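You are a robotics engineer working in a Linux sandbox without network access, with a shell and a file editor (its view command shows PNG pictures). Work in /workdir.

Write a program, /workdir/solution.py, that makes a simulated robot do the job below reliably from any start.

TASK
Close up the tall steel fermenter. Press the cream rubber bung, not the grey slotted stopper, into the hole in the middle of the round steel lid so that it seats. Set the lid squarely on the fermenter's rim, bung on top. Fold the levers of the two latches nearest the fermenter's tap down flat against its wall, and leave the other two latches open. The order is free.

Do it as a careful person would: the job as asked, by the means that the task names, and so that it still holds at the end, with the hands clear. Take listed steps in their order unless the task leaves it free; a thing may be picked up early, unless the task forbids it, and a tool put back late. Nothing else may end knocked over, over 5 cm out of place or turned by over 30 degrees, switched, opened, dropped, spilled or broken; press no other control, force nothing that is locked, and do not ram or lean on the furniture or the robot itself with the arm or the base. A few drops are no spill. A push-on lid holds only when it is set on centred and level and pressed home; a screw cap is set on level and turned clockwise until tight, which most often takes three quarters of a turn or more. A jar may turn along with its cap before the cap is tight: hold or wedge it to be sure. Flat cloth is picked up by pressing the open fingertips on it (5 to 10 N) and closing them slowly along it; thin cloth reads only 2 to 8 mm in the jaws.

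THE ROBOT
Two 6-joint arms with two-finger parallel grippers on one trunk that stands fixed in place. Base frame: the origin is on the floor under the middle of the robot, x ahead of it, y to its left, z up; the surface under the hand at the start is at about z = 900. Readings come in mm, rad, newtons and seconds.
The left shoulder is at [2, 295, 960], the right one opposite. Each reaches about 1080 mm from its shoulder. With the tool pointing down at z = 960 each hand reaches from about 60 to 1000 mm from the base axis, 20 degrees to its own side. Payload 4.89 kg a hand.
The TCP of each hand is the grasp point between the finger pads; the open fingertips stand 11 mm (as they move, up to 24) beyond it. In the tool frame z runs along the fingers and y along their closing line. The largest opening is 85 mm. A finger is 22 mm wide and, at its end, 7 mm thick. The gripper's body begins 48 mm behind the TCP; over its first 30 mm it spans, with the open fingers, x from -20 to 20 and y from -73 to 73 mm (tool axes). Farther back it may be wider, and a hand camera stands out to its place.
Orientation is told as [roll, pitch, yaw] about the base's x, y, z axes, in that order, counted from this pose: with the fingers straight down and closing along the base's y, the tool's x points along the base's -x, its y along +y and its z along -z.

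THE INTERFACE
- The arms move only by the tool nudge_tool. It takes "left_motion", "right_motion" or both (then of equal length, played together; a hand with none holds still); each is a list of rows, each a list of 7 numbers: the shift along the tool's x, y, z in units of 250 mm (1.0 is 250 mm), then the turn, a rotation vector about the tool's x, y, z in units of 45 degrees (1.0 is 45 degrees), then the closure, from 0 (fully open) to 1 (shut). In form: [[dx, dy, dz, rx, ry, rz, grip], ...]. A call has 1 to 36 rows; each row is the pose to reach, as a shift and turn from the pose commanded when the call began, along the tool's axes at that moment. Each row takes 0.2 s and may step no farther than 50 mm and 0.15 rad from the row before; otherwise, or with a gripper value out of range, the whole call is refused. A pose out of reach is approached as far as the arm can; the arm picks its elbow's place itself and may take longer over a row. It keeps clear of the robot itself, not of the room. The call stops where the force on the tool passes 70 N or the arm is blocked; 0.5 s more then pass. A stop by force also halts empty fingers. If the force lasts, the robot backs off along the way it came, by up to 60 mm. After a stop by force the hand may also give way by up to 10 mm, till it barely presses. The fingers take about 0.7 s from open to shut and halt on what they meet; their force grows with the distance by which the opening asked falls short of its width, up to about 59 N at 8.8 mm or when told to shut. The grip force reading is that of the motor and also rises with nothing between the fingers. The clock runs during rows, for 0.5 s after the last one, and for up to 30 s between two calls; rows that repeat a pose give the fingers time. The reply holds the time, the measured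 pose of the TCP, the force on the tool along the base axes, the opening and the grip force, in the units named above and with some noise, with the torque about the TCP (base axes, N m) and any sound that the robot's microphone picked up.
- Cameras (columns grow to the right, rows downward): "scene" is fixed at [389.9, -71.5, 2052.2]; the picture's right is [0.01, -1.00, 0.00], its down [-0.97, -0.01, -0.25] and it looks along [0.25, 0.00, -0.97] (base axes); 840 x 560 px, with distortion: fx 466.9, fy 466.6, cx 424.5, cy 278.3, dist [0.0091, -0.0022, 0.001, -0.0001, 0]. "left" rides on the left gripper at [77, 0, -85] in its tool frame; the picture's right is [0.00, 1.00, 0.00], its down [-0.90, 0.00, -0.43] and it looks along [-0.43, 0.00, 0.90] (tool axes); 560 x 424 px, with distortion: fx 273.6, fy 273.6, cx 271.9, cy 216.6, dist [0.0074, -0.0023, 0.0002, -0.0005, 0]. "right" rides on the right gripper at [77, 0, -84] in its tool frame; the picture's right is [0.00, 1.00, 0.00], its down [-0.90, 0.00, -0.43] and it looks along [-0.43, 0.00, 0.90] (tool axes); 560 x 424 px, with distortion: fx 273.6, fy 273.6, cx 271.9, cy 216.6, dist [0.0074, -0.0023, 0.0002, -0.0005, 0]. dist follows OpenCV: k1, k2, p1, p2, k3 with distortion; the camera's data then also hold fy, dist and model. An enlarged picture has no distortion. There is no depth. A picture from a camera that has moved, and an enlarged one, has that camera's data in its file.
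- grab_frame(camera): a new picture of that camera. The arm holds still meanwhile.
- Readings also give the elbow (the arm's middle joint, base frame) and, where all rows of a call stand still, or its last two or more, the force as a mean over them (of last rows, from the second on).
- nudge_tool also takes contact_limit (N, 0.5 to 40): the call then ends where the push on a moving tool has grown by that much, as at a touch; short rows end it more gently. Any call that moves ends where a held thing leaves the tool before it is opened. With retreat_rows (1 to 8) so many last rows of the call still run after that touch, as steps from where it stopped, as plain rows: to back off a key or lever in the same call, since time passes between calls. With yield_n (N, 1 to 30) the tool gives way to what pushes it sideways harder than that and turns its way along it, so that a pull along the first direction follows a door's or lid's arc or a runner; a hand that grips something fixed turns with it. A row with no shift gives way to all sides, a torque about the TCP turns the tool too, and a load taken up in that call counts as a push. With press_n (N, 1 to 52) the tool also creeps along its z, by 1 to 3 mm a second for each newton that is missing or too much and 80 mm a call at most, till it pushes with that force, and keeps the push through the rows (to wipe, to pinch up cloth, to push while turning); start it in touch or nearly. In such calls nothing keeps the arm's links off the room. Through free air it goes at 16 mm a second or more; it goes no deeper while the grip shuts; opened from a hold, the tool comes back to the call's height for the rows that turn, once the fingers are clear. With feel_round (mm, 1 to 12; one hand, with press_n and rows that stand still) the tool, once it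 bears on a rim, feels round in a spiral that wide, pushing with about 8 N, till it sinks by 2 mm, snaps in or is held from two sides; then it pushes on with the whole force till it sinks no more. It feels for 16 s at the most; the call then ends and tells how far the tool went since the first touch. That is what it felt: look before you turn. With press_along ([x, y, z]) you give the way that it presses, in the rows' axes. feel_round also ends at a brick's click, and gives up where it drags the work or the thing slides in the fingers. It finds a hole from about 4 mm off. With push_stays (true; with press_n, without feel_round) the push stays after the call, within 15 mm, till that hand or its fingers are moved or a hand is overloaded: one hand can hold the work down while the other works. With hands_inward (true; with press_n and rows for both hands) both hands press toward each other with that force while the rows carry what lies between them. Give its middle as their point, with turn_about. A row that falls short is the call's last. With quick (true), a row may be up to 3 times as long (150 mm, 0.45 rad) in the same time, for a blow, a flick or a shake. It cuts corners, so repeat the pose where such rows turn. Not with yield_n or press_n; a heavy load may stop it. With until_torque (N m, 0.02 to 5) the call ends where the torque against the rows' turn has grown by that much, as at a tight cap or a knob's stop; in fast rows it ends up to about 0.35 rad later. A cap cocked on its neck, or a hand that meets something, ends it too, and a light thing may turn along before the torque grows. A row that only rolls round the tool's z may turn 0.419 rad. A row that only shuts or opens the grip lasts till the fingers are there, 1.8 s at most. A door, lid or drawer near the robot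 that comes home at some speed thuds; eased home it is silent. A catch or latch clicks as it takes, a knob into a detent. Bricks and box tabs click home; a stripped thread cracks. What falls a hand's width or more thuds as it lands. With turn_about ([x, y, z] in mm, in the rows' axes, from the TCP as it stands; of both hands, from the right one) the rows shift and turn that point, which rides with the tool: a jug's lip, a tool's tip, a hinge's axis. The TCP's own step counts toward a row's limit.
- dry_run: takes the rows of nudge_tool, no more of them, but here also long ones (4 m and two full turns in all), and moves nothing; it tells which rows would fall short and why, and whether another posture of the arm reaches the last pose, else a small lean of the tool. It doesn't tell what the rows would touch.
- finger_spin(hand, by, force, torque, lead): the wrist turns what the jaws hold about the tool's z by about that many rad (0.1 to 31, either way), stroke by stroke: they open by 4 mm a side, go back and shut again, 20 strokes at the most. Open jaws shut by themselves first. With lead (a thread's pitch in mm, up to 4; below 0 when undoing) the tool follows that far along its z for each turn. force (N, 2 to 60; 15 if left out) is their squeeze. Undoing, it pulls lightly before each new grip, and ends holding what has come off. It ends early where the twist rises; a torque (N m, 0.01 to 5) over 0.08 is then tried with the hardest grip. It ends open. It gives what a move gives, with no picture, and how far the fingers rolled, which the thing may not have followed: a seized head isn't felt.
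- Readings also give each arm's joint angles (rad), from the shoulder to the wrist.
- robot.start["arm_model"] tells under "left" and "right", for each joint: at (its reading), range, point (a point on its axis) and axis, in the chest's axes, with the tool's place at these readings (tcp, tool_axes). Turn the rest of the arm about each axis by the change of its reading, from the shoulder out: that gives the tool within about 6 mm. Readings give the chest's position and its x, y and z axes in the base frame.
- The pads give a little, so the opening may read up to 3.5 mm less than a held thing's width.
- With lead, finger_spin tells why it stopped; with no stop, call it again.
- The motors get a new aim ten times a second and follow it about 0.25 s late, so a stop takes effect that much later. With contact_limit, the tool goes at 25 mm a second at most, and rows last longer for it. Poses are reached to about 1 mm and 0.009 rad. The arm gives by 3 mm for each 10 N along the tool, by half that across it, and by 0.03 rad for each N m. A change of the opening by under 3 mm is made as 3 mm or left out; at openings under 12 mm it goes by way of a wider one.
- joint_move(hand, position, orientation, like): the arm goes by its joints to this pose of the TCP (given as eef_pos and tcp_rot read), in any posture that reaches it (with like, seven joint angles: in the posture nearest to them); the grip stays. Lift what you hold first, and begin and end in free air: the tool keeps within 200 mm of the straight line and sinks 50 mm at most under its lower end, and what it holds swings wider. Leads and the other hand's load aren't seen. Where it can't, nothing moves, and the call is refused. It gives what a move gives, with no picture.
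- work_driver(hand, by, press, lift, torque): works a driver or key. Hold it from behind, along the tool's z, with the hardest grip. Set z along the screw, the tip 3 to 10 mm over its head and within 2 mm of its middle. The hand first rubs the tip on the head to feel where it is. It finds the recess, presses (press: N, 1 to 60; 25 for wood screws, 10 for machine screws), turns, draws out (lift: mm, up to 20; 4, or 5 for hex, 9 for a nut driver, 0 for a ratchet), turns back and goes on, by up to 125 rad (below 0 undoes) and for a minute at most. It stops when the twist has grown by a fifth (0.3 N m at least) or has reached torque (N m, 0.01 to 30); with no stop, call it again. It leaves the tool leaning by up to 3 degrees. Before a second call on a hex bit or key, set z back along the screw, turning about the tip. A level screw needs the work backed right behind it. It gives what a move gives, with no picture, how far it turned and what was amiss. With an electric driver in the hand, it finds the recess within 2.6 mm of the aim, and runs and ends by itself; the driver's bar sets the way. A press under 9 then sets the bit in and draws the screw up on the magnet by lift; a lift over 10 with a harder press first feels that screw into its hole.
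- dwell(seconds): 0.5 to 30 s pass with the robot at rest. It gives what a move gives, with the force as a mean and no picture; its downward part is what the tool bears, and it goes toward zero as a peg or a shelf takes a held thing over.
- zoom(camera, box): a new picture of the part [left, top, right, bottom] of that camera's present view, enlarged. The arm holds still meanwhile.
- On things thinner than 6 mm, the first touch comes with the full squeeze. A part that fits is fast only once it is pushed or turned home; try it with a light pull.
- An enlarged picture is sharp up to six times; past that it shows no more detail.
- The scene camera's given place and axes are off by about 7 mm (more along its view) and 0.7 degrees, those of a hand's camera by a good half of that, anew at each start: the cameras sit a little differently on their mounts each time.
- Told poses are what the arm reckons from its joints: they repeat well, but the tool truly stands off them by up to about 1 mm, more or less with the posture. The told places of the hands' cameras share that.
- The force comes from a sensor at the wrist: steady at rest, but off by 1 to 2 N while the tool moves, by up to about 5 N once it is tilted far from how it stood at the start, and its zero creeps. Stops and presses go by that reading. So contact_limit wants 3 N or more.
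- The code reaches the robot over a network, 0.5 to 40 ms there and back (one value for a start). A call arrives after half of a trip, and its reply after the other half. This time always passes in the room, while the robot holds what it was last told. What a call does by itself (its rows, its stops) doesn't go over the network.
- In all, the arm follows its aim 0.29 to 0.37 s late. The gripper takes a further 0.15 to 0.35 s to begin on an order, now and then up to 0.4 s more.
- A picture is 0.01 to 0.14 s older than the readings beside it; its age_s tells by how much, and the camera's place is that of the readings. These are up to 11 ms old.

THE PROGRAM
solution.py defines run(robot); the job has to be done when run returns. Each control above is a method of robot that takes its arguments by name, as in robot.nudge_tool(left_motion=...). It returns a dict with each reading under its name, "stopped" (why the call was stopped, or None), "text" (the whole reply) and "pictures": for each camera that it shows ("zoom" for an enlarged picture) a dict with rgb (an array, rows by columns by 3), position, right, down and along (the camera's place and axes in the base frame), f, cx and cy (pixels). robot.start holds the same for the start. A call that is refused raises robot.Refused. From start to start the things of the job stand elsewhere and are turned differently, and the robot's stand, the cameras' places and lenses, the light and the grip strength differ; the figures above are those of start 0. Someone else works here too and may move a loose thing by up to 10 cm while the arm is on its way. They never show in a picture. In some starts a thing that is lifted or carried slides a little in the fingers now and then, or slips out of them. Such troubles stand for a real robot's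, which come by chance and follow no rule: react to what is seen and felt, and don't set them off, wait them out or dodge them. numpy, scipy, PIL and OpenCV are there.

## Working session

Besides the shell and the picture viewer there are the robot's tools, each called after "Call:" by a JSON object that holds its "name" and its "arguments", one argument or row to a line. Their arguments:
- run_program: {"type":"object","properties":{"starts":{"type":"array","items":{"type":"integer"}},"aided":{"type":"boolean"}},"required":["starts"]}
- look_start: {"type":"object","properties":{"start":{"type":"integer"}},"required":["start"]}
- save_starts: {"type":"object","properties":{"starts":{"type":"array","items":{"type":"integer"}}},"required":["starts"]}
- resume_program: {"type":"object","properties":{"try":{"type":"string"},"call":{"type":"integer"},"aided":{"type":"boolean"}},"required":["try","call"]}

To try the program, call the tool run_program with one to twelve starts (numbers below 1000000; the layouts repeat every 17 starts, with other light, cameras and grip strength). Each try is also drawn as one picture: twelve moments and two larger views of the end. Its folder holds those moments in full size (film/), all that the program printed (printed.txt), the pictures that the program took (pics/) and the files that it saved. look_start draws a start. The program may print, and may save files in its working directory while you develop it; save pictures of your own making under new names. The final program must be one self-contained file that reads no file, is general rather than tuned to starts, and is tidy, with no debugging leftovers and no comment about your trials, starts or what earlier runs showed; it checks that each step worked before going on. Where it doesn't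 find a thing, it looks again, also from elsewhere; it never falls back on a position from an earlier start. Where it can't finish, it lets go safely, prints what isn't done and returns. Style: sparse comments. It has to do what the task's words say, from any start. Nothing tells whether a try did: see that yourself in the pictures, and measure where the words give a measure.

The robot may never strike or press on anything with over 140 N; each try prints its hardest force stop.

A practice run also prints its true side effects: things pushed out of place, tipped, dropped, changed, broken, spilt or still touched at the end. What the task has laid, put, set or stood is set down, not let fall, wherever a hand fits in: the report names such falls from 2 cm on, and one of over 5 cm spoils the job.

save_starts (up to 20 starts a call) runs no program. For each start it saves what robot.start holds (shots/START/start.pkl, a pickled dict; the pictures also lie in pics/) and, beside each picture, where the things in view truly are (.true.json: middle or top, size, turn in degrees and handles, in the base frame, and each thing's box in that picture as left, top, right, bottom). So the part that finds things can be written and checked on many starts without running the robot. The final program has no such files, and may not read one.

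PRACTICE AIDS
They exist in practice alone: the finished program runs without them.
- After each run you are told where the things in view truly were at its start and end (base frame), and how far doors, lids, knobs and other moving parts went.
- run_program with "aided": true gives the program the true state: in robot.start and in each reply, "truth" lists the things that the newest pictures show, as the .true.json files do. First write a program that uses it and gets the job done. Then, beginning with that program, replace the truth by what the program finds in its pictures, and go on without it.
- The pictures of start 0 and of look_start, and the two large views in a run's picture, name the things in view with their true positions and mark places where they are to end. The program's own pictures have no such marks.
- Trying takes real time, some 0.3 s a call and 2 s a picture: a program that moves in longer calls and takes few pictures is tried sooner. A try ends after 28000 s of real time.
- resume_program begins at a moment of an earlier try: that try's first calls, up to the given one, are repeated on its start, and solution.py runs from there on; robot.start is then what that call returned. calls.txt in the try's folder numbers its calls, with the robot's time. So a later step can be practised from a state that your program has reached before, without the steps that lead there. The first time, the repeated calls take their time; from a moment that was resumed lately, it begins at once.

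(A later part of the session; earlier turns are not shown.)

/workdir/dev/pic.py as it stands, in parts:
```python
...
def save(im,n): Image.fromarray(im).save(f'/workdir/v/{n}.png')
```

```bash
cd /workdir; cp dev/final_29.py solution.py; ls runs/043_start272093/pics | sed -n 50,70p; ls runs/043_start580779/pics | sed -n 46,70p
```

```text
043_left.png
044_zoom.json
044_zoom.png
045_left.json
045_left.png
046_zoom.json
046_zoom.png
064_scene.json
064_scene.png
069_left.json
069_left.png
070_zoom.json
070_zoom.png
072_left.json
072_left.png
073_zoom.json
073_zoom.png
076_left.json
076_left.png
077_zoom.json
077_zoom.png
036_left.png
037_zoom.json
037_zoom.png
044_left.json
044_left.png
045_zoom.json
045_zoom.png
046_left.json
046_left.png
047_zoom.json
047_zoom.png
054_left.json
054_left.png
055_zoom.json
055_zoom.png
056_left.json
056_left.png
057_zoom.json
057_zoom.png
076_scene.json
076_scene.png
081_left.json
081_left.png
082_zoom.json
082_zoom.png
```

```bash
cd /workdir; cat > /tmp/m.py <<'EOF'
import sys, json, importlib.util, numpy as np
from PIL import Image, ImageDraw
names = ["runs/043_start272093/pics/046_zoom.png", "runs/043_start580779/pics/047_zoom.png", "runs/043_start580779/pics/057_zoom.png", "runs/043_start5171/pics/046_zoom.png"]
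import glob
ims = []
for n in names:
    try:
        im = Image.open(n).convert("RGB")
    except Exception as e:
        print(n, e); continue
    ImageDraw.Draw(im).text((4, 4), n, fill=(255, 0, 0))
    ims.append(im)
w, h = ims[0].size
out = Image.new("RGB", (2 * w, 2 * h))
for i, im in enumerate(ims):
    out.paste(im, (w * (i % 2), h * (i // 2)))
out.save("v/held_cmp.png")
print(out.size)
EOF
python3 /tmp/m.py; ls runs/043_start5171/pics | sed -n 44,62p
```

```text
runs/043_start5171/pics/046_zoom.png [Errno 2] No such file or directory: 'runs/043_start5171/pics/046_zoom.png'
(1120, 840)
033_zoom.png
036_left.json
036_left.png
037_zoom.json
037_zoom.png
044_left.json
044_left.png
045_zoom.json
045_zoom.png
046_left.json
046_left.png
047_zoom.json
047_zoom.png
057_left.json
057_left.png
058_zoom.json
058_zoom.png
070_scene.json
070_scene.png
```

View /workdir/v/held_cmp.png

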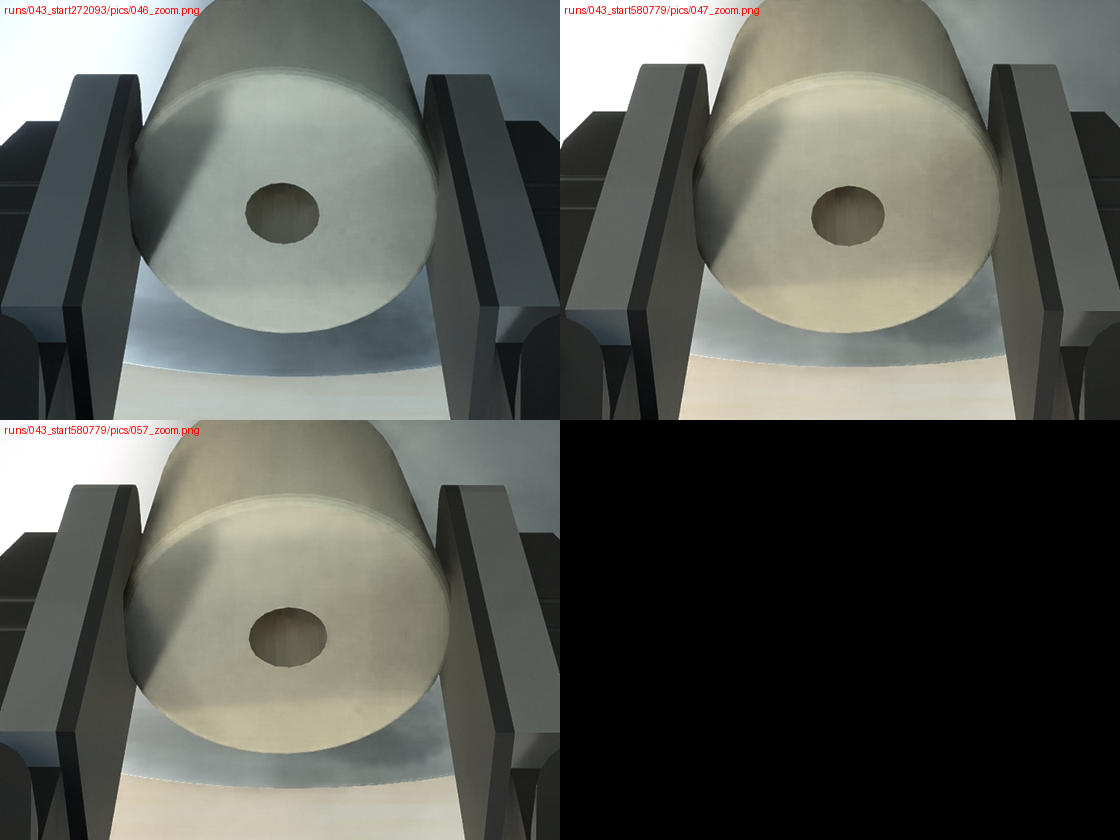

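```bash
cd /workdir; cp dev/final_29.py solution.py; cmp solution.py runs/043_start5171/solution.py && echo same; python3 -c "
for s in (17008,34008,51008,68008,700001,711113,722222,733337,744449,755551,766667,777779): print(s, s%17)"
```

```text
same
17008 8
34008 8
51008 8
68008 8
700001 9
711113 3
722222 11
733337 8
744449 2
755551 3
766667 1
777779 12
```

Call:
{"name": "run_program", "arguments": {
  "starts": [17008,34008,51008,68008,700001,711113,722222,733337,744449,755551,766667,777779]
}}

```text
start 17008: the program ran to its end; ended at 200 s after 171 calls; force stops 0; side effects: none; picture: runs/052_start17008/film.png
truly, at the start (base frame, mm): fermenter lid middle [457.0, -169.0, 915.0], turned -86.0 degrees; fermenter rim top [867.0, -63.0, 1217.0], turned -90.0 degrees; front right lid latch middle [779.0, -191.0, 1188.0], turned to 100.0 degrees (shut 0.0, open 100.0); front left lid latch middle [739.0, 25.0, 1188.0], turned to 100.0 degrees (shut 0.0, open 100.0); front left latch bail middle [731.0, 31.0, 1227.0], turned to -118.0 degrees (shut 0.0, open -118.0); drilled bung middle [500.0, 130.0, 912.0], turned -90.0 degrees; front right latch bail middle [773.0, -199.0, 1227.0], turned to -118.0 degrees (shut 0.0, open -118.0)
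truly, at the end (base frame, mm): fermenter lid middle [867.0, -63.0, 1227.0], turned -115.0 degrees; fermenter rim top [867.0, -63.0, 1217.0], turned -90.0 degrees; front right lid latch middle [788.0, -177.0, 1164.0], turned to 0.0 degrees (shut 0.0, open 100.0); front left lid latch middle [753.0, 15.0, 1164.0], turned to 0.1 degrees (shut 0.0, open 100.0)
truly, parts that move: front right lid latch turns from 0 (shut) to 100 (open) degrees: 100 at the start, 0 to 100 on the way, 0 at the end; front left lid latch turns from 0 (shut) to 100 (open) degrees: 100 at the start, 0.1 to 100 on the way, 0.1 at the end; front left latch bail turns from 0 (shut) to -118 (open) degrees: -118 at the start, -118 to -0.1 on the way, -0.1 at the end; front right latch bail turns from 0 (shut) to -118 (open) degrees: -118 at the start, -118 to -0 on the way, -0 at the end; fermenter valve lever turns from 0 (shut) to 90 (open) degrees: 0 at the start, 0 to 0 on the way, -0 at the end; controller down key slides from 0 (shut) to 1 (open) mm: -0 at the start, -0 to -0 on the way, -0 at the end; pump carton lid turns from 0 (shut) to 160 (open) degrees: -0 at the start, -0 to -0 on the way, -0 at the end; controller set key slides from 0 (shut) to 1 (open) mm: -0 at the start, -0 to -0 on the way, -0 at the end

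start 34008: the program ran to its end; ended at 199 s after 169 calls; force stops 0; side effects: none; picture: runs/052_start34008/film.png
truly, at the start (base frame, mm): fermenter lid middle [457.0, -169.0, 915.0], turned -86.0 degrees; fermenter rim top [867.0, -63.0, 1217.0], turned -90.0 degrees; front right lid latch middle [779.0, -191.0, 1188.0], turned to 100.0 degrees (shut 0.0, open 100.0); front left lid latch middle [739.0, 25.0, 1188.0], turned to 100.0 degrees (shut 0.0, open 100.0); front left latch bail middle [731.0, 31.0, 1227.0], turned to -118.0 degrees (shut 0.0, open -118.0); drilled bung middle [500.0, 130.0, 912.0], turned -90.0 degrees
truly, at the end (base frame, mm): fermenter lid middle [868.0, -62.0, 1227.0], turned -115.0 degrees; fermenter rim top [867.0, -63.0, 1217.0], turned -90.0 degrees; front right lid latch middle [788.0, -177.0, 1164.0], turned to 0.0 degrees (shut 0.0, open 100.0); front left lid latch middle [753.0, 15.0, 1164.0], turned to 0.1 degrees (shut 0.0, open 100.0)
truly, parts that move: front right lid latch turns from 0 (shut) to 100 (open) degrees: 100 at the start, 0 to 100 on the way, 0 at the end; front left lid latch turns from 0 (shut) to 100 (open) degrees: 100 at the start, 0.1 to 100 on the way, 0.1 at the end; front left latch bail turns from 0 (shut) to -118 (open) degrees: -118 at the start, -118 to -0.1 on the way, -0.1 at the end; front right latch bail turns from 0 (shut) to -118 (open) degrees: -118 at the start, -118 to -0 on the way, -0 at the end; fermenter valve lever turns from 0 (shut) to 90 (open) degrees: 0 at the start, 0 to 0 on the way, -0 at the end; controller down key slides from 0 (shut) to 1 (open) mm: -0 at the start, -0 to -0 on the way, -0 at the end; controller set key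 slides from 0 (shut) to 1 (open) mm: -0 at the start, -0 to -0 on the way, -0 at the end; controller up key slides from 0 (shut) to 1 (open) mm: -0 at the start, -0 to -0 on the way, -0 at the end

start 51008: the program ran to its end; ended at 195 s after 171 calls; force stops 0; side effects: none; picture: runs/052_start51008/film.png
truly, at the start (base frame, mm): fermenter lid middle [457.0, -169.0, 915.0], turned -86.0 degrees; fermenter rim top [867.0, -63.0, 1217.0], turned -90.0 degrees; front right lid latch middle [779.0, -191.0, 1188.0], turned to 100.0 degrees (shut 0.0, open 100.0); front left lid latch middle [739.0, 25.0, 1188.0], turned to 100.0 degrees (shut 0.0, open 100.0); front left latch bail middle [731.0, 31.0, 1227.0], turned to -118.0 degrees (shut 0.0, open -118.0); drilled bung middle [500.0, 130.0, 912.0], turned -90.0 degrees; front right latch bail middle [773.0, -199.0, 1227.0], turned to -118.0 degrees (shut 0.0, open -118.0)
truly, at the end (base frame, mm): fermenter lid middle [868.0, -63.0, 1227.0], turned -116.0 degrees; fermenter rim top [867.0, -63.0, 1217.0], turned -90.0 degrees; front right lid latch middle [788.0, -177.0, 1164.0], turned to 0.0 degrees (shut 0.0, open 100.0); front left lid latch middle [753.0, 15.0, 1164.0], turned to 0.1 degrees (shut 0.0, open 100.0)
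truly, parts that move: front right lid latch turns from 0 (shut) to 100 (open) degrees: 100 at the start, 0 to 100 on the way, 0 at the end; front left lid latch turns from 0 (shut) to 100 (open) degrees: 100 at the start, 0.1 to 100 on the way, 0.1 at the end; front left latch bail turns from 0 (shut) to -118 (open) degrees: -118 at the start, -118 to -0.1 on the way, -0.1 at the end; front right latch bail turns from 0 (shut) to -118 (open) degrees: -118 at the start, -118 to -0 on the way, -0 at the end; fermenter valve lever turns from 0 (shut) to 90 (open) degrees: 0 at the start, 0 to 0 on the way, -0 at the end; pump carton lid turns from 0 (shut) to 160 (open) degrees: -0 at the start, -0 to -0 on the way, -0 at the end; controller down key slides from 0 (shut) to 1 (open) mm: -0 at the start, -0 to -0 on the way, -0 at the end; controller set key slides from 0 (shut) to 1 (open) mm: -0 at the start, -0 to -0 on the way, -0 at the end

start 68008: the program ran to its end; ended at 199 s after 171 calls; force stops 0; side effects: none; picture: runs/052_start68008/film.png
truly, at the start (base frame, mm): fermenter lid middle [457.0, -169.0, 915.0], turned -86.0 degrees; fermenter rim top [867.0, -63.0, 1217.0], turned -90.0 degrees; front right lid latch middle [779.0, -191.0, 1188.0], turned to 100.0 degrees (shut 0.0, open 100.0); front left lid latch middle [739.0, 25.0, 1188.0], turned to 100.0 degrees (shut 0.0, open 100.0); front left latch bail middle [731.0, 31.0, 1227.0], turned to -118.0 degrees (shut 0.0, open -118.0); front right latch bail middle [773.0, -199.0, 1227.0], turned to -118.0 degrees (shut 0.0, open -118.0); drilled bung middle [500.0, 130.0, 912.0], turned -90.0 degrees
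truly, at the end (base frame, mm): fermenter lid middle [868.0, -63.0, 1227.0], turned -115.0 degrees; fermenter rim top [867.0, -63.0, 1217.0], turned -90.0 degrees; front right lid latch middle [788.0, -177.0, 1164.0], turned to 0.0 degrees (shut 0.0, open 100.0); front left lid latch middle [753.0, 15.0, 1164.0], turned to 0.1 degrees (shut 0.0, open 100.0)
truly, parts that move: front right lid latch turns from 0 (shut) to 100 (open) degrees: 100 at the start, 0 to 100 on the way, 0 at the end; front left lid latch turns from 0 (shut) to 100 (open) degrees: 100 at the start, 0.1 to 100 on the way, 0.1 at the end; front left latch bail turns from 0 (shut) to -118 (open) degrees: -118 at the start, -118 to -0.1 on the way, -0.1 at the end; front right latch bail turns from 0 (shut) to -118 (open) degrees: -118 at the start, -118 to -0 on the way, -0 at the end; fermenter valve lever turns from 0 (shut) to 90 (open) degrees: 0 at the start, 0 to 0 on the way, 0 at the end; controller down key slides from 0 (shut) to 1 (open) mm: -0 at the start, -0 to -0 on the way, -0 at the end; pump carton lid turns from 0 (shut) to 160 (open) degrees: -0 at the start, -0 to -0 on the way, -0 at the end; controller set key slides from 0 (shut) to 1 (open) mm: -0 at the start, -0 to -0 on the way, -0 at the end

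start 700001: the program ran to its end; ended at 201 s after 171 calls; force stops 0; side effects: none; picture: runs/052_start700001/film.png
truly, at the start (base frame, mm): fermenter lid middle [456.0, -90.0, 915.0], turned 95.0 degrees; fermenter rim top [867.0, -13.0, 1217.0], turned -90.0 degrees; front right lid latch middle [779.0, -141.0, 1188.0], turned to 100.0 degrees (shut 0.0, open 100.0); front left lid latch middle [739.0, 75.0, 1188.0], turned to 100.0 degrees (shut 0.0, open 100.0); front left latch bail middle [731.0, 81.0, 1227.0], turned to -118.0 degrees (shut 0.0, open -118.0); front right latch bail middle [773.0, -149.0, 1227.0], turned to -118.0 degrees (shut 0.0, open -118.0)
truly, at the end (base frame, mm): fermenter lid middle [868.0, -13.0, 1227.0], turned 61.0 degrees; fermenter rim top [867.0, -13.0, 1217.0], turned -90.0 degrees; front right lid latch middle [788.0, -127.0, 1164.0], turned to 0.0 degrees (shut 0.0, open 100.0); front left lid latch middle [753.0, 65.0, 1164.0], turned to 0.1 degrees (shut 0.0, open 100.0)
truly, parts that move: front right lid latch turns from 0 (shut) to 100 (open) degrees: 100 at the start, 0 to 100 on the way, 0 at the end; front left lid latch turns from 0 (shut) to 100 (open) degrees: 100 at the start, 0.1 to 100 on the way, 0.1 at the end; front left latch bail turns from 0 (shut) to -118 (open) degrees: -118 at the start, -118 to -0.1 on the way, -0.1 at the end; front right latch bail turns from 0 (shut) to -118 (open) degrees: -118 at the start, -118 to -0 on the way, -0 at the end; fermenter valve lever turns from 0 (shut) to 90 (open) degrees: 0 at the start, 0 to 0 on the way, 0 at the end; pump carton lid turns from 0 (shut) to 160 (open) degrees: -0 at the start, -0 to -0 on the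 way, -0 at the end; back right latch bail turns from 0 (shut) to -118 (open) degrees: -118 at the start, -118 to -117.7 on the way, -117.7 at the end; back left latch bail turns from 0 (shut) to -118 (open) degrees: -118 at the start, -118 to -117.7 on the way, -117.7 at the end

start 711113: the program ran to its end; ended at 312 s after 223 calls; force stops 0; side effects: none; picture: runs/052_start711113/film.png
truly, at the start (base frame, mm): fermenter lid middle [465.0, -148.0, 915.0], turned 87.0 degrees; fermenter rim top [867.0, -13.0, 1217.0], turned -90.0 degrees; front right lid latch middle [779.0, -141.0, 1188.0], turned to 100.0 degrees (shut 0.0, open 100.0); front left lid latch middle [739.0, 75.0, 1188.0], turned to 100.0 degrees (shut 0.0, open 100.0); front left latch bail middle [731.0, 81.0, 1227.0], turned to -118.0 degrees (shut 0.0, open -118.0); front right latch bail middle [773.0, -149.0, 1227.0], turned to -118.0 degrees (shut 0.0, open -118.0)
truly, at the end (base frame, mm): fermenter lid middle [868.0, -13.0, 1227.0], turned 60.0 degrees; fermenter rim top [867.0, -13.0, 1217.0], turned -90.0 degrees; front right lid latch middle [788.0, -127.0, 1164.0], turned to 0.0 degrees (shut 0.0, open 100.0); front left lid latch middle [753.0, 65.0, 1164.0], turned to 0.1 degrees (shut 0.0, open 100.0)
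truly, parts that move: front right lid latch turns from 0 (shut) to 100 (open) degrees: 100 at the start, 0 to 100 on the way, 0 at the end; front left lid latch turns from 0 (shut) to 100 (open) degrees: 100 at the start, 0.1 to 100 on the way, 0.1 at the end; front left latch bail turns from 0 (shut) to -118 (open) degrees: -118 at the start, -118 to -0.1 on the way, -0.1 at the end; front right latch bail turns from 0 (shut) to -118 (open) degrees: -118 at the start, -118 to -0 on the way, -0 at the end; fermenter valve lever turns from 0 (shut) to 90 (open) degrees: 0 at the start, 0 to 0 on the way, -0 at the end; controller down key slides from 0 (shut) to 1 (open) mm: -0 at the start, -0 to -0 on the way, -0 at the end; controller set key slides from 0 (shut) to 1 (open) mm: -0 at the start, -0 to -0 on the way, -0 at the end; controller up key slides from 0 (shut) to 1 (open) mm: -0 at the start, -0 to -0 on the way, -0 at the end

start 722222: the program ran to its end; ended at 200 s after 171 calls; force stops 0; side effects: none; picture: runs/052_start722222/film.png
truly, at the start (base frame, mm): fermenter lid middle [459.0, -104.0, 915.0], turned -6.0 degrees; fermenter rim top [867.0, -63.0, 1217.0], turned -90.0 degrees; front right lid latch middle [779.0, -191.0, 1188.0], turned to 100.0 degrees (shut 0.0, open 100.0); front left lid latch middle [739.0, 25.0, 1188.0], turned to 100.0 degrees (shut 0.0, open 100.0); front left latch bail middle [731.0, 31.0, 1227.0], turned to -118.0 degrees (shut 0.0, open -118.0)
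truly, at the end (base frame, mm): fermenter lid middle [868.0, -62.0, 1227.0], turned -40.0 degrees; fermenter rim top [867.0, -63.0, 1217.0], turned -90.0 degrees; front right lid latch middle [788.0, -177.0, 1164.0], turned to 0.0 degrees (shut 0.0, open 100.0); front left lid latch middle [753.0, 15.0, 1164.0], turned to 0.1 degrees (shut 0.0, open 100.0)
truly, parts that move: front right lid latch turns from 0 (shut) to 100 (open) degrees: 100 at the start, 0 to 100 on the way, 0 at the end; front left lid latch turns from 0 (shut) to 100 (open) degrees: 100 at the start, 0.1 to 100 on the way, 0.1 at the end; front left latch bail turns from 0 (shut) to -118 (open) degrees: -118 at the start, -118 to -0.1 on the way, -0.1 at the end; fermenter valve lever turns from 0 (shut) to 90 (open) degrees: 0 at the start, 0 to 0 on the way, 0 at the end; front right latch bail turns from 0 (shut) to -118 (open) degrees: -118 at the start, -118 to -0 on the way, -0 at the end; back left lid latch turns from 0 (shut) to 100 (open) degrees: 100 at the start, 99.7 to 100 on the way, 99.7 at the end; back right latch bail turns from 0 (shut) to -118 (open) degrees: -118 at the start, -118 to -117.7 on the way, -117.7 at the end; back left latch bail turns from 0 (shut) to -118 (open) degrees: -118 at the start, -118 to -117.7 on the way, -117.7 at the end

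start 733337: the program ran to its end; ended at 197 s after 171 calls; force stops 0; side effects: none; picture: runs/052_start733337/film.png
truly, at the start (base frame, mm): fermenter lid middle [457.0, -169.0, 915.0], turned -86.0 degrees; fermenter rim top [867.0, -63.0, 1217.0], turned -90.0 degrees; front right lid latch middle [779.0, -191.0, 1188.0], turned to 100.0 degrees (shut 0.0, open 100.0); front left lid latch middle [739.0, 25.0, 1188.0], turned to 100.0 degrees (shut 0.0, open 100.0); front left latch bail middle [731.0, 31.0, 1227.0], turned to -118.0 degrees (shut 0.0, open -118.0); front right latch bail middle [773.0, -199.0, 1227.0], turned to -118.0 degrees (shut 0.0, open -118.0); drilled bung middle [500.0, 130.0, 912.0], turned -90.0 degrees
truly, at the end (base frame, mm): fermenter lid middle [867.0, -63.0, 1227.0], turned -115.0 degrees; fermenter rim top [867.0, -63.0, 1217.0], turned -90.0 degrees; front right lid latch middle [788.0, -177.0, 1164.0], turned to 0.0 degrees (shut 0.0, open 100.0); front left lid latch middle [753.0, 16.0, 1164.0], turned to 0.1 degrees (shut 0.0, open 100.0)
truly, parts that move: front right lid latch turns from 0 (shut) to 100 (open) degrees: 100 at the start, 0 to 100 on the way, 0 at the end; front left lid latch turns from 0 (shut) to 100 (open) degrees: 100 at the start, 0.1 to 100 on the way, 0.1 at the end; front left latch bail turns from 0 (shut) to -118 (open) degrees: -118 at the start, -118 to -0.1 on the way, -0.1 at the end; front right latch bail turns from 0 (shut) to -118 (open) degrees: -118 at the start, -118 to -0 on the way, -0 at the end; fermenter valve lever turns from 0 (shut) to 90 (open) degrees: 0 at the start, 0 to 0 on the way, -0 at the end; pump carton lid turns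 from 0 (shut) to 160 (open) degrees: -0 at the start, -0 to -0 on the way, -0 at the end; controller down key slides from 0 (shut) to 1 (open) mm: -0 at the start, -0 to -0 on the way, -0 at the end; controller set key slides from 0 (shut) to 1 (open) mm: -0 at the start, -0 to -0 on the way, -0 at the end

start 744449: the program ran to its end; ended at 201 s after 171 calls; force stops 0; side effects: none; picture: runs/052_start744449/film.png
truly, at the start (base frame, mm): fermenter lid middle [507.0, -136.0, 915.0], turned -177.0 degrees; fermenter rim top [917.0, -63.0, 1217.0], turned -90.0 degrees; front right lid latch middle [829.0, -191.0, 1188.0], turned to 100.0 degrees (shut 0.0, open 100.0); front left lid latch middle [789.0, 25.0, 1188.0], turned to 100.0 degrees (shut 0.0, open 100.0); front left latch bail middle [781.0, 31.0, 1227.0], turned to -118.0 degrees (shut 0.0, open -118.0)
truly, at the end (base frame, mm): fermenter lid middle [918.0, -64.0, 1227.0], turned 152.0 degrees; fermenter rim top [917.0, -63.0, 1217.0], turned -90.0 degrees; front right lid latch middle [838.0, -177.0, 1164.0], turned to 0.0 degrees (shut 0.0, open 100.0); front left lid latch middle [803.0, 15.0, 1164.0], turned to 0.1 degrees (shut 0.0, open 100.0)
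truly, parts that move: front right lid latch turns from 0 (shut) to 100 (open) degrees: 100 at the start, 0 to 100 on the way, 0 at the end; front left lid latch turns from 0 (shut) to 100 (open) degrees: 100 at the start, 0.1 to 100 on the way, 0.1 at the end; front left latch bail turns from 0 (shut) to -118 (open) degrees: -118 at the start, -118 to -0.1 on the way, -0.1 at the end; front right latch bail turns from 0 (shut) to -118 (open) degrees: -118 at the start, -118 to -0 on the way, -0 at the end; fermenter valve lever turns from 0 (shut) to 90 (open) degrees: 0 at the start, 0 to 0 on the way, -0 at the end; controller down key slides from 0 (shut) to 1 (open) mm: -0 at the start, -0 to -0 on the way, -0 at the end; controller set key slides from 0 (shut) to 1 (open) mm: -0 at the start, -0 to -0 on the way, -0 at the end; back right latch bail turns from 0 (shut) to -118 (open) degrees: -118 at the start, -118 to -117.7 on the way, -117.7 at the end

start 755551: the program ran to its end; ended at 207 s after 171 calls; force stops 0; side effects: none; picture: runs/052_start755551/film.png
truly, at the start (base frame, mm): fermenter lid middle [465.0, -148.0, 915.0], turned 87.0 degrees; fermenter rim top [867.0, -13.0, 1217.0], turned -90.0 degrees; front right lid latch middle [779.0, -141.0, 1188.0], turned to 100.0 degrees (shut 0.0, open 100.0); front left lid latch middle [739.0, 75.0, 1188.0], turned to 100.0 degrees (shut 0.0, open 100.0); front left latch bail middle [731.0, 81.0, 1227.0], turned to -118.0 degrees (shut 0.0, open -118.0)
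truly, at the end (base frame, mm): fermenter lid middle [868.0, -13.0, 1227.0], turned 60.0 degrees; fermenter rim top [867.0, -13.0, 1217.0], turned -90.0 degrees; front right lid latch middle [788.0, -127.0, 1164.0], turned to 0.0 degrees (shut 0.0, open 100.0); front left lid latch middle [753.0, 65.0, 1164.0], turned to 0.1 degrees (shut 0.0, open 100.0)
truly, parts that move: front right lid latch turns from 0 (shut) to 100 (open) degrees: 100 at the start, 0 to 100 on the way, 0 at the end; front left lid latch turns from 0 (shut) to 100 (open) degrees: 100 at the start, 0.1 to 100 on the way, 0.1 at the end; front left latch bail turns from 0 (shut) to -118 (open) degrees: -118 at the start, -118 to -0.1 on the way, -0.1 at the end; front right latch bail turns from 0 (shut) to -118 (open) degrees: -118 at the start, -118 to -0 on the way, -0 at the end; fermenter valve lever turns from 0 (shut) to 90 (open) degrees: 0 at the start, 0 to 0 on the way, -0 at the end; controller down key slides from 0 (shut) to 1 (open) mm: -0 at the start, -0 to -0 on the way, -0 at the end; controller set key slides from 0 (shut) to 1 (open) mm: -0 at the start, -0 to -0 on the way, -0 at the end; controller up key slides from 0 (shut) to 1 (open) mm: -0 at the start, -0 to -0 on the way, -0 at the end

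start 766667: the program ran to its end; ended at 198 s after 170 calls; force stops 0; side effects: none; picture: runs/052_start766667/film.png
truly, at the start (base frame, mm): fermenter lid middle [421.0, -137.0, 915.0], turned 2.0 degrees; fermenter rim top [817.0, -63.0, 1217.0], turned -90.0 degrees; front right lid latch middle [729.0, -191.0, 1188.0], turned to 100.0 degrees (shut 0.0, open 100.0); front left lid latch middle [689.0, 25.0, 1188.0], turned to 100.0 degrees (shut 0.0, open 100.0); front left latch bail middle [681.0, 31.0, 1227.0], turned to -118.0 degrees (shut 0.0, open -118.0); front right latch bail middle [723.0, -199.0, 1227.0], turned to -118.0 degrees (shut 0.0, open -118.0)
truly, at the end (base frame, mm): fermenter lid middle [816.0, -63.0, 1227.0], turned -31.0 degrees; fermenter rim top [817.0, -63.0, 1217.0], turned -90.0 degrees; front right lid latch middle [738.0, -177.0, 1164.0], turned to 0.0 degrees (shut 0.0, open 100.0); front left lid latch middle [703.0, 15.0, 1164.0], turned to 0.1 degrees (shut 0.0, open 100.0)
truly, parts that move: front right lid latch turns from 0 (shut) to 100 (open) degrees: 100 at the start, 0 to 100 on the way, 0 at the end; front left lid latch turns from 0 (shut) to 100 (open) degrees: 100 at the start, 0.1 to 100 on the way, 0.1 at the end; front left latch bail turns from 0 (shut) to -118 (open) degrees: -118 at the start, -118 to -0.1 on the way, -0.1 at the end; front right latch bail turns from 0 (shut) to -118 (open) degrees: -118 at the start, -118 to -0 on the way, -0 at the end; fermenter valve lever turns from 0 (shut) to 90 (open) degrees: 0 at the start, 0 to 0 on the way, -0 at the end; back left lid latch turns from 0 (shut) to 100 (open) degrees: 100 at the start, 99.7 to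 100 on the way, 99.7 at the end; pump carton lid turns from 0 (shut) to 160 (open) degrees: -0 at the start, -0 to -0 on the way, -0 at the end; controller down key slides from 0 (shut) to 1 (open) mm: -0 at the start, -0 to -0 on the way, -0 at the end

start 777779: the program ran to its end; ended at 216 s after 178 calls; force stops 0; side effects: none; picture: runs/052_start777779/film.png
truly, at the start (base frame, mm): fermenter lid middle [500.0, -88.0, 915.0], turned 89.0 degrees; fermenter rim top [917.0, -13.0, 1217.0], turned -90.0 degrees; front right lid latch middle [829.0, -141.0, 1188.0], turned to 100.0 degrees (shut 0.0, open 100.0); front left lid latch middle [789.0, 75.0, 1188.0], turned to 100.0 degrees (shut 0.0, open 100.0)
truly, at the end (base frame, mm): fermenter lid middle [919.0, -12.0, 1227.0], turned 58.0 degrees; fermenter rim top [917.0, -13.0, 1217.0], turned -90.0 degrees; front right lid latch middle [838.0, -127.0, 1164.0], turned to 0.0 degrees (shut 0.0, open 100.0); front left lid latch middle [803.0, 65.0, 1164.0], turned to 0.1 degrees (shut 0.0, open 100.0)
truly, parts that move: front right lid latch turns from 0 (shut) to 100 (open) degrees: 100 at the start, 0 to 100 on the way, 0 at the end; front left lid latch turns from 0 (shut) to 100 (open) degrees: 100 at the start, 0.1 to 100 on the way, 0.1 at the end; front left latch bail turns from 0 (shut) to -118 (open) degrees: -118 at the start, -118 to -0.1 on the way, -0.1 at the end; front right latch bail turns from 0 (shut) to -118 (open) degrees: -118 at the start, -118 to -0 on the way, -0 at the end; fermenter valve lever turns from 0 (shut) to 90 (open) degrees: 0 at the start, 0 to 0 on the way, 0 at the end; back right latch bail turns from 0 (shut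) to -118 (open) degrees: -118 at the start, -118 to -117.6 on the way, -117.6 at the end; back left latch bail turns from 0 (shut) to -118 (open) degrees: -118 at the start, -118 to -117.6 on the way, -117.6 at the end; back right lid latch turns from 0 (shut) to 100 (open) degrees: 100 at the start, 99.7 to 100 on the way, 99.7 at the end
```

```bash
cd /workdir; wc -c runs/052_*/printed.txt; cat > /tmp/m.py <<'EOF'
import glob
from PIL import Image, ImageDraw
runs = sorted(glob.glob("runs/052_*"))
out = Image.new("RGB", (4 * 420, 3 * 420))
for i, r in enumerate(runs):
    last = sorted(glob.glob(r + "/pics/*_zoom.png"))[-1]
    im = Image.open(last).convert("RGB")
    w, h = im.size
    im = im.crop(((w - h) // 2, 0, (w + h) // 2, h)).resize((420, 420))
    ImageDraw.Draw(im).text((4, 4), r[5:], fill=(255, 0, 0))
    out.paste(im, (420 * (i % 4), 420 * (i // 4)))
out.save("v/ends_052.png")
EOF
python3 /tmp/m.py; echo; awk '{printf "%s:%s ", $1, substr($4,1,1)}' runs/052_start711113/calls.txt; echo; echo;  awk '{printf "%s:%s ", $1, substr($4,1,1)}' runs/052_start777779/calls.txt; echo; echo; awk '{printf "%s:%s ", $1, substr($4,1,1)}' runs/052_start755551/calls.txt; echo; ls runs/052_start711113/pics/*.png | xargs -n1 basename | tr '\n' ' '; echo; ls runs/052_start777779/pics/*.png | xargs -n1 basename | tr '\n' ' '
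```

```text
0 runs/052_start17008/printed.txt
0 runs/052_start34008/printed.txt
0 runs/052_start51008/printed.txt
0 runs/052_start68008/printed.txt
0 runs/052_start700001/printed.txt
0 runs/052_start711113/printed.txt
0 runs/052_start722222/printed.txt
0 runs/052_start733337/printed.txt
0 runs/052_start744449/printed.txt
0 runs/052_start755551/printed.txt
0 runs/052_start766667/printed.txt
0 runs/052_start777779/printed.txt
0 total

1:n 2:n 3:g 4:g 5:g 6:g 7:z 8:n 9:g 10:z 11:n 12:g 13:z 14:n 15:g 16:z 17:n 18:g 19:z 20:n 21:g 22:z 23:n 24:g 25:z 26:n 27:n 28:g 29:z 30:n 31:g 32:z 33:n 34:n 35:n 36:n 37:n 38:n 39:n 40:n 41:g 42:z 43:n 44:g 45:z 46:n 47:g 48:z 49:n 50:g 51:z 52:n 53:g 54:z 55:n 56:n 57:n 58:n 59:n 60:n 61:n 62:n 63:n 64:n 65:n 66:n 67:n 68:n 69:g 70:z 71:n 72:g 73:z 74:n 75:g 76:z 77:n 78:g 79:z 80:n 81:n 82:g 83:z 84:n 85:g 86:z 87:n 88:n 89:n 90:n 91:g 92:z 93:g 94:z 95:n 96:n 97:n 98:n 99:n 100:n 101:n 102:g 103:z 104:n 105:n 106:n 107:n 108:n 109:n 110:n 111:n 112:g 113:g 114:z 115:n 116:g 117:z 118:n 119:g 120:z 121:n 122:g 123:z 124:n 125:g 126:z 127:n 128:g 129:z 130:n 131:g 132:z 133:n 134:n 135:g 136:z 137:n 138:n 139:n 140:n 141:n 142:d 143:n 144:n 145:d 146:g 147:z 148:n 149:n 150:g 151:z 152:g 153:z 154:n 155:g 156:z 157:g 158:z 159:n 160:g 161:z 162:n 163:n 164:g 165:z 166:n 167:n 168:n 169:g 170:z 171:g 172:z 173:g 174:z 175:g 176:z 177:g 178:z 179:n 180:g 181:z 182:n 183:d 184:n 185:n 186:n 187:n 188:n 189:n 190:n 191:n 192:n 193:n 194:n 195:n 196:g 197:z 198:g 199:z 200:g 201:z 202:n 203:g 204:z 205:n 206:d 207:n 208:n 209:n 210:n 211:n 212:n 213:n 214:n 215:n 216:n 217:n 218:g 219:z 220:g 221:z 222:g 223:z 

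1:n 2:n 3:g 4:g 5:g 6:g 7:z 8:n 9:g 10:z 11:n 12:g 13:z 14:n 15:g 16:z 17:n 18:g 19:z 20:n 21:g 22:z 23:n 24:g 25:z 26:n 27:n 28:g 29:z 30:n 31:g 32:z 33:n 34:n 35:n 36:n 37:g 38:z 39:g 40:z 41:n 42:n 43:n 44:n 45:n 46:n 47:n 48:g 49:z 50:n 51:n 52:n 53:n 54:n 55:n 56:n 57:n 58:g 59:g 60:z 61:n 62:g 63:z 64:n 65:g 66:z 67:n 68:g 69:z 70:n 71:g 72:z 73:n 74:g 75:z 76:n 77:g 78:z 79:n 80:n 81:g 82:z 83:n 84:g 85:z 86:n 87:n 88:n 89:n 90:n 91:d 92:n 93:n 94:d 95:g 96:z 97:n 98:n 99:g 100:z 101:g 102:z 103:n 104:g 105:z 106:n 107:n 108:g 109:z 110:g 111:z 112:n 113:g 114:z 115:n 116:g 117:z 118:n 119:n 120:g 121:z 122:n 123:n 124:n 125:g 126:z 127:g 128:z 129:g 130:z 131:g 132:z 133:g 134:z 135:n 136:g 137:z 138:n 139:d 140:n 141:n 142:n 143:n 144:n 145:n 146:n 147:n 148:n 149:n 150:n 151:g 152:z 153:g 154:z 155:g 156:z 157:n 158:g 159:z 160:n 161:d 162:n 163:n 164:n 165:n 166:n 167:n 168:n 169:n 170:n 171:n 172:n 173:g 174:z 175:g 176:z 177:g 178:z 

1:n 2:n 3:g 4:g 5:g 6:g 7:z 8:n 9:g 10:z 11:n 12:g 13:z 14:n 15:g 16:z 17:n 18:g 19:z 20:n 21:g 22:z 23:n 24:g 25:z 26:n 27:n 28:g 29:z 30:n 31:g 32:z 33:n 34:n 35:n 36:n 37:g 38:z 39:g 40:z 41:n 42:n 43:n 44:n 45:n 46:n 47:n 48:g 49:z 50:n 51:n 52:n 53:n 54:n 55:n 56:n 57:n 58:g 59:g 60:z 61:n 62:g 63:z 64:n 65:g 66:z 67:n 68:g 69:z 70:n 71:g 72:z 73:n 74:g 75:z 76:n 77:g 78:z 79:n 80:n 81:g 82:z 83:n 84:g 85:z 86:n 87:n 88:n 89:n 90:n 91:d 92:n 93:n 94:d 95:g 96:z 97:n 98:n 99:g 100:z 101:g 102:z 103:n 104:g 105:z 106:g 107:z 108:n 109:g 110:z 111:n 112:n 113:g 114:z 115:n 116:n 117:n 118:g 119:z 120:g 121:z 122:g 123:z 124:g 125:z 126:g 127:z 128:n 129:g 130:z 131:n 132:d 133:n 134:n 135:n 136:n 137:n 138:n 139:n 140:n 141:n 142:n 143:n 144:g 145:z 146:g 147:z 148:g 149:z 150:n 151:g 152:z 153:n 154:d 155:n 156:n 157:n 158:n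 159:n 160:n 161:n 162:n 163:n 164:n 165:n 166:g 167:z 168:g 169:z 170:g 171:z 
000_left.png 000_right.png 000_scene.png 004_scene.png 005_scene.png 006_scene.png 007_scene.png 008_zoom.png 010_left.png 011_zoom.png 014_left.png 015_zoom.png 017_left.png 018_zoom.png 020_left.png 021_zoom.png 024_left.png 025_zoom.png 028_left.png 029_zoom.png 033_left.png 034_zoom.png 036_left.png 037_zoom.png 049_scene.png 050_zoom.png 053_left.png 054_zoom.png 056_left.png 057_zoom.png 060_left.png 061_zoom.png 063_left.png 064_zoom.png 084_left.png 085_zoom.png 088_left.png 089_zoom.png 091_left.png 092_zoom.png 095_left.png 096_zoom.png 100_left.png 101_zoom.png 103_left.png 104_zoom.png 110_left.png 111_zoom.png 112_left.png 113_zoom.png 123_left.png 124_zoom.png 134_scene.png 135_scene.png 136_zoom.png 138_right.png 139_zoom.png 141_right.png 142_zoom.png 144_right.png 145_zoom.png 148_right.png 149_zoom.png 151_right.png 152_zoom.png 154_right.png 155_zoom.png 159_right.png 160_zoom.png 171_scene.png 172_zoom.png 175_scene.png 176_zoom.png 177_scene.png 178_zoom.png 180_scene.png 181_zoom.png 182_scene.png 183_zoom.png 185_scene.png 186_zoom.png 189_scene.png 190_zoom.png 194_scene.png 195_zoom.png 196_scene.png 197_zoom.png 198_scene.png 199_zoom.png 200_scene.png 201_zoom.png 202_scene.png 203_zoom.png 205_scene.png 206_zoom.png 222_scene.png 223_zoom.png 224_scene.png 225_zoom.png 226_scene.png 227_zoom.png 229_scene.png 230_zoom.png 245_scene.png 246_zoom.png 247_scene.png 248_zoom.png 249_scene.png 250_zoom.png 
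000_left.png 000_right.png 000_scene.png 004_scene.png 005_scene.png 006_scene.png 007_scene.png 008_zoom.png 010_left.png 011_zoom.png 014_left.png 015_zoom.png 017_left.png 018_zoom.png 020_left.png 021_zoom.png 024_left.png 025_zoom.png 028_left.png 029_zoom.png 033_left.png 034_zoom.png 036_left.png 037_zoom.png 044_left.png 045_zoom.png 046_left.png 047_zoom.png 057_left.png 058_zoom.png 070_scene.png 071_scene.png 072_zoom.png 074_right.png 075_zoom.png 078_right.png 079_zoom.png 081_right.png 082_zoom.png 085_right.png 086_zoom.png 088_right.png 089_zoom.png 092_right.png 093_zoom.png 096_right.png 097_zoom.png 100_right.png 101_zoom.png 114_scene.png 115_zoom.png 118_scene.png 119_zoom.png 120_scene.png 121_zoom.png 123_scene.png 124_zoom.png 127_scene.png 128_zoom.png 129_scene.png 130_zoom.png 132_scene.png 133_zoom.png 135_scene.png 136_zoom.png 139_scene.png 140_zoom.png 145_scene.png 146_zoom.png 147_scene.png 148_zoom.png 149_scene.png 150_zoom.png 151_scene.png 152_zoom.png 153_scene.png 154_zoom.png 156_scene.png 157_zoom.png 173_scene.png 174_zoom.png 175_scene.png 176_zoom.png 177_scene.png 178_zoom.png 180_scene.png 181_zoom.png 197_scene.png 198_zoom.png 199_scene.png 200_zoom.png 201_scene.png 202_zoom.png 
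```

View /workdir/v/ends_052.png

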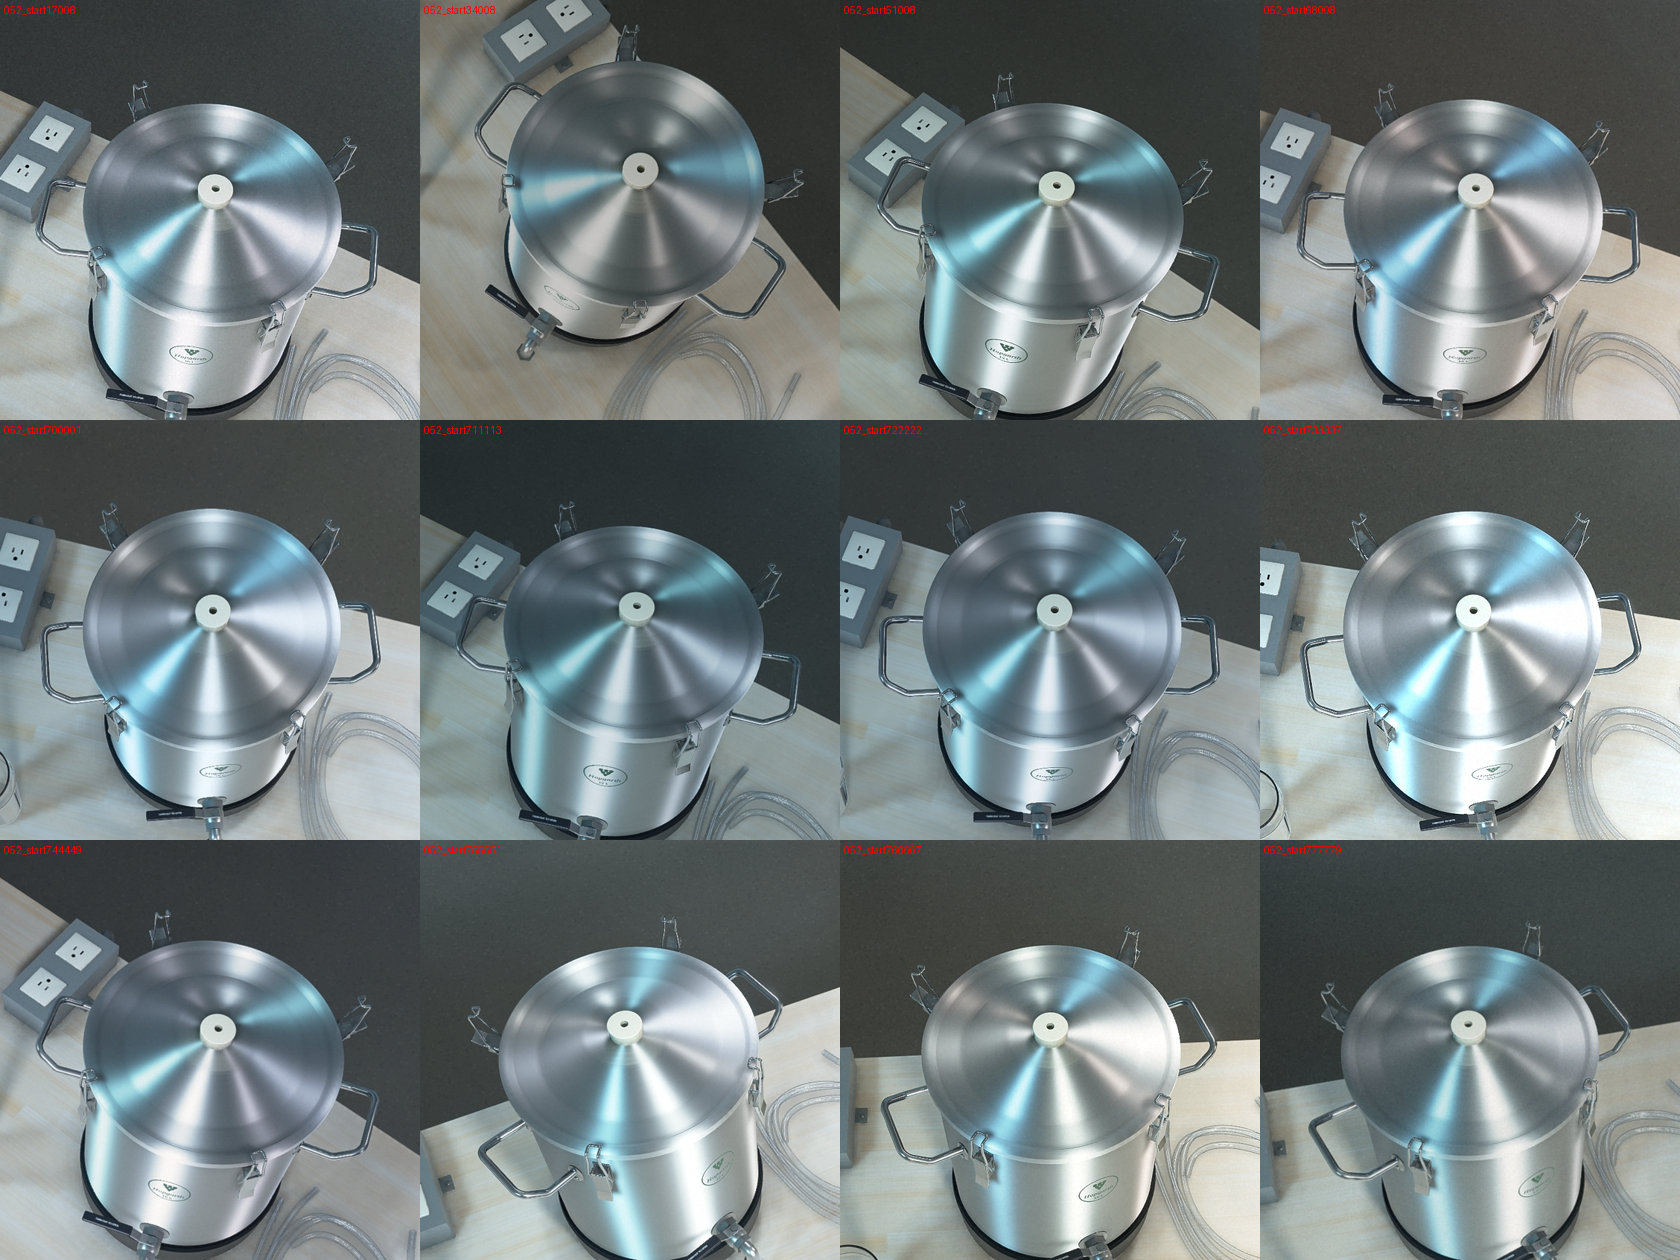

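View /workdir/runs/052_start711113/film.png

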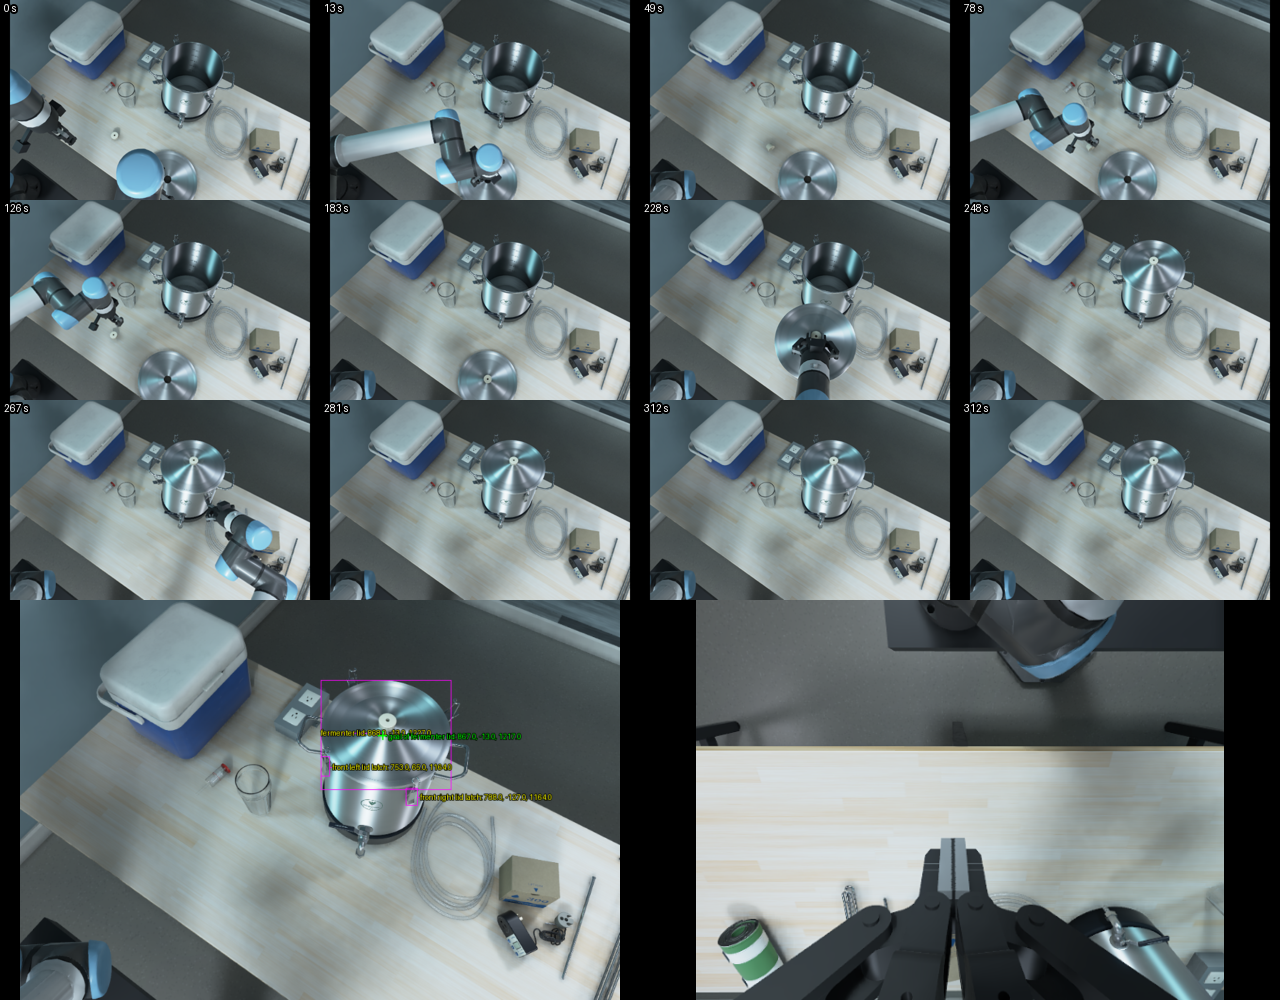

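```bash
cd /workdir; cat > /tmp/m.py <<'EOF'
from PIL import Image, ImageDraw
names = ["052_start711113/pics/037_zoom", "052_start711113/pics/050_zoom", "052_start711113/pics/054_zoom", "052_start711113/pics/085_zoom",
         "052_start777779/pics/121_zoom", "052_start777779/pics/124_zoom", "052_start777779/pics/128_zoom", "052_start777779/pics/133_zoom"]
out = Image.new("RGB", (4 * 480, 2 * 360))
for i, n in enumerate(names):
    im = Image.open(f"runs/{n}.png").convert("RGB")
    im.thumbnail((480, 360))
    ImageDraw.Draw(im).text((4, 4), n, fill=(255, 0, 0))
    out.paste(im, (480 * (i % 4), 360 * (i // 4)))
out.save("v/odd_052.png")
EOF
python3 /tmp/m.py; sed -n 33,41p runs/052_start711113/calls.txt; sed -n 33,41p runs/052_start755551/calls.txt
```

```text
33 34.7 s nudge_tool
34 36.7 s nudge_tool
35 39.0 s nudge_tool
36 40.8 s nudge_tool
37 42.3 s nudge_tool
38 43.5 s nudge_tool
39 45.2 s nudge_tool
40 48.6 s nudge_tool
41 48.7 s grab_frame
33 35.0 s nudge_tool
34 36.8 s nudge_tool
35 38.5 s nudge_tool
36 43.0 s nudge_tool
37 43.0 s grab_frame
38 43.3 s zoom
39 43.3 s grab_frame
40 43.5 s zoom
41 46.2 s nudge_tool
```

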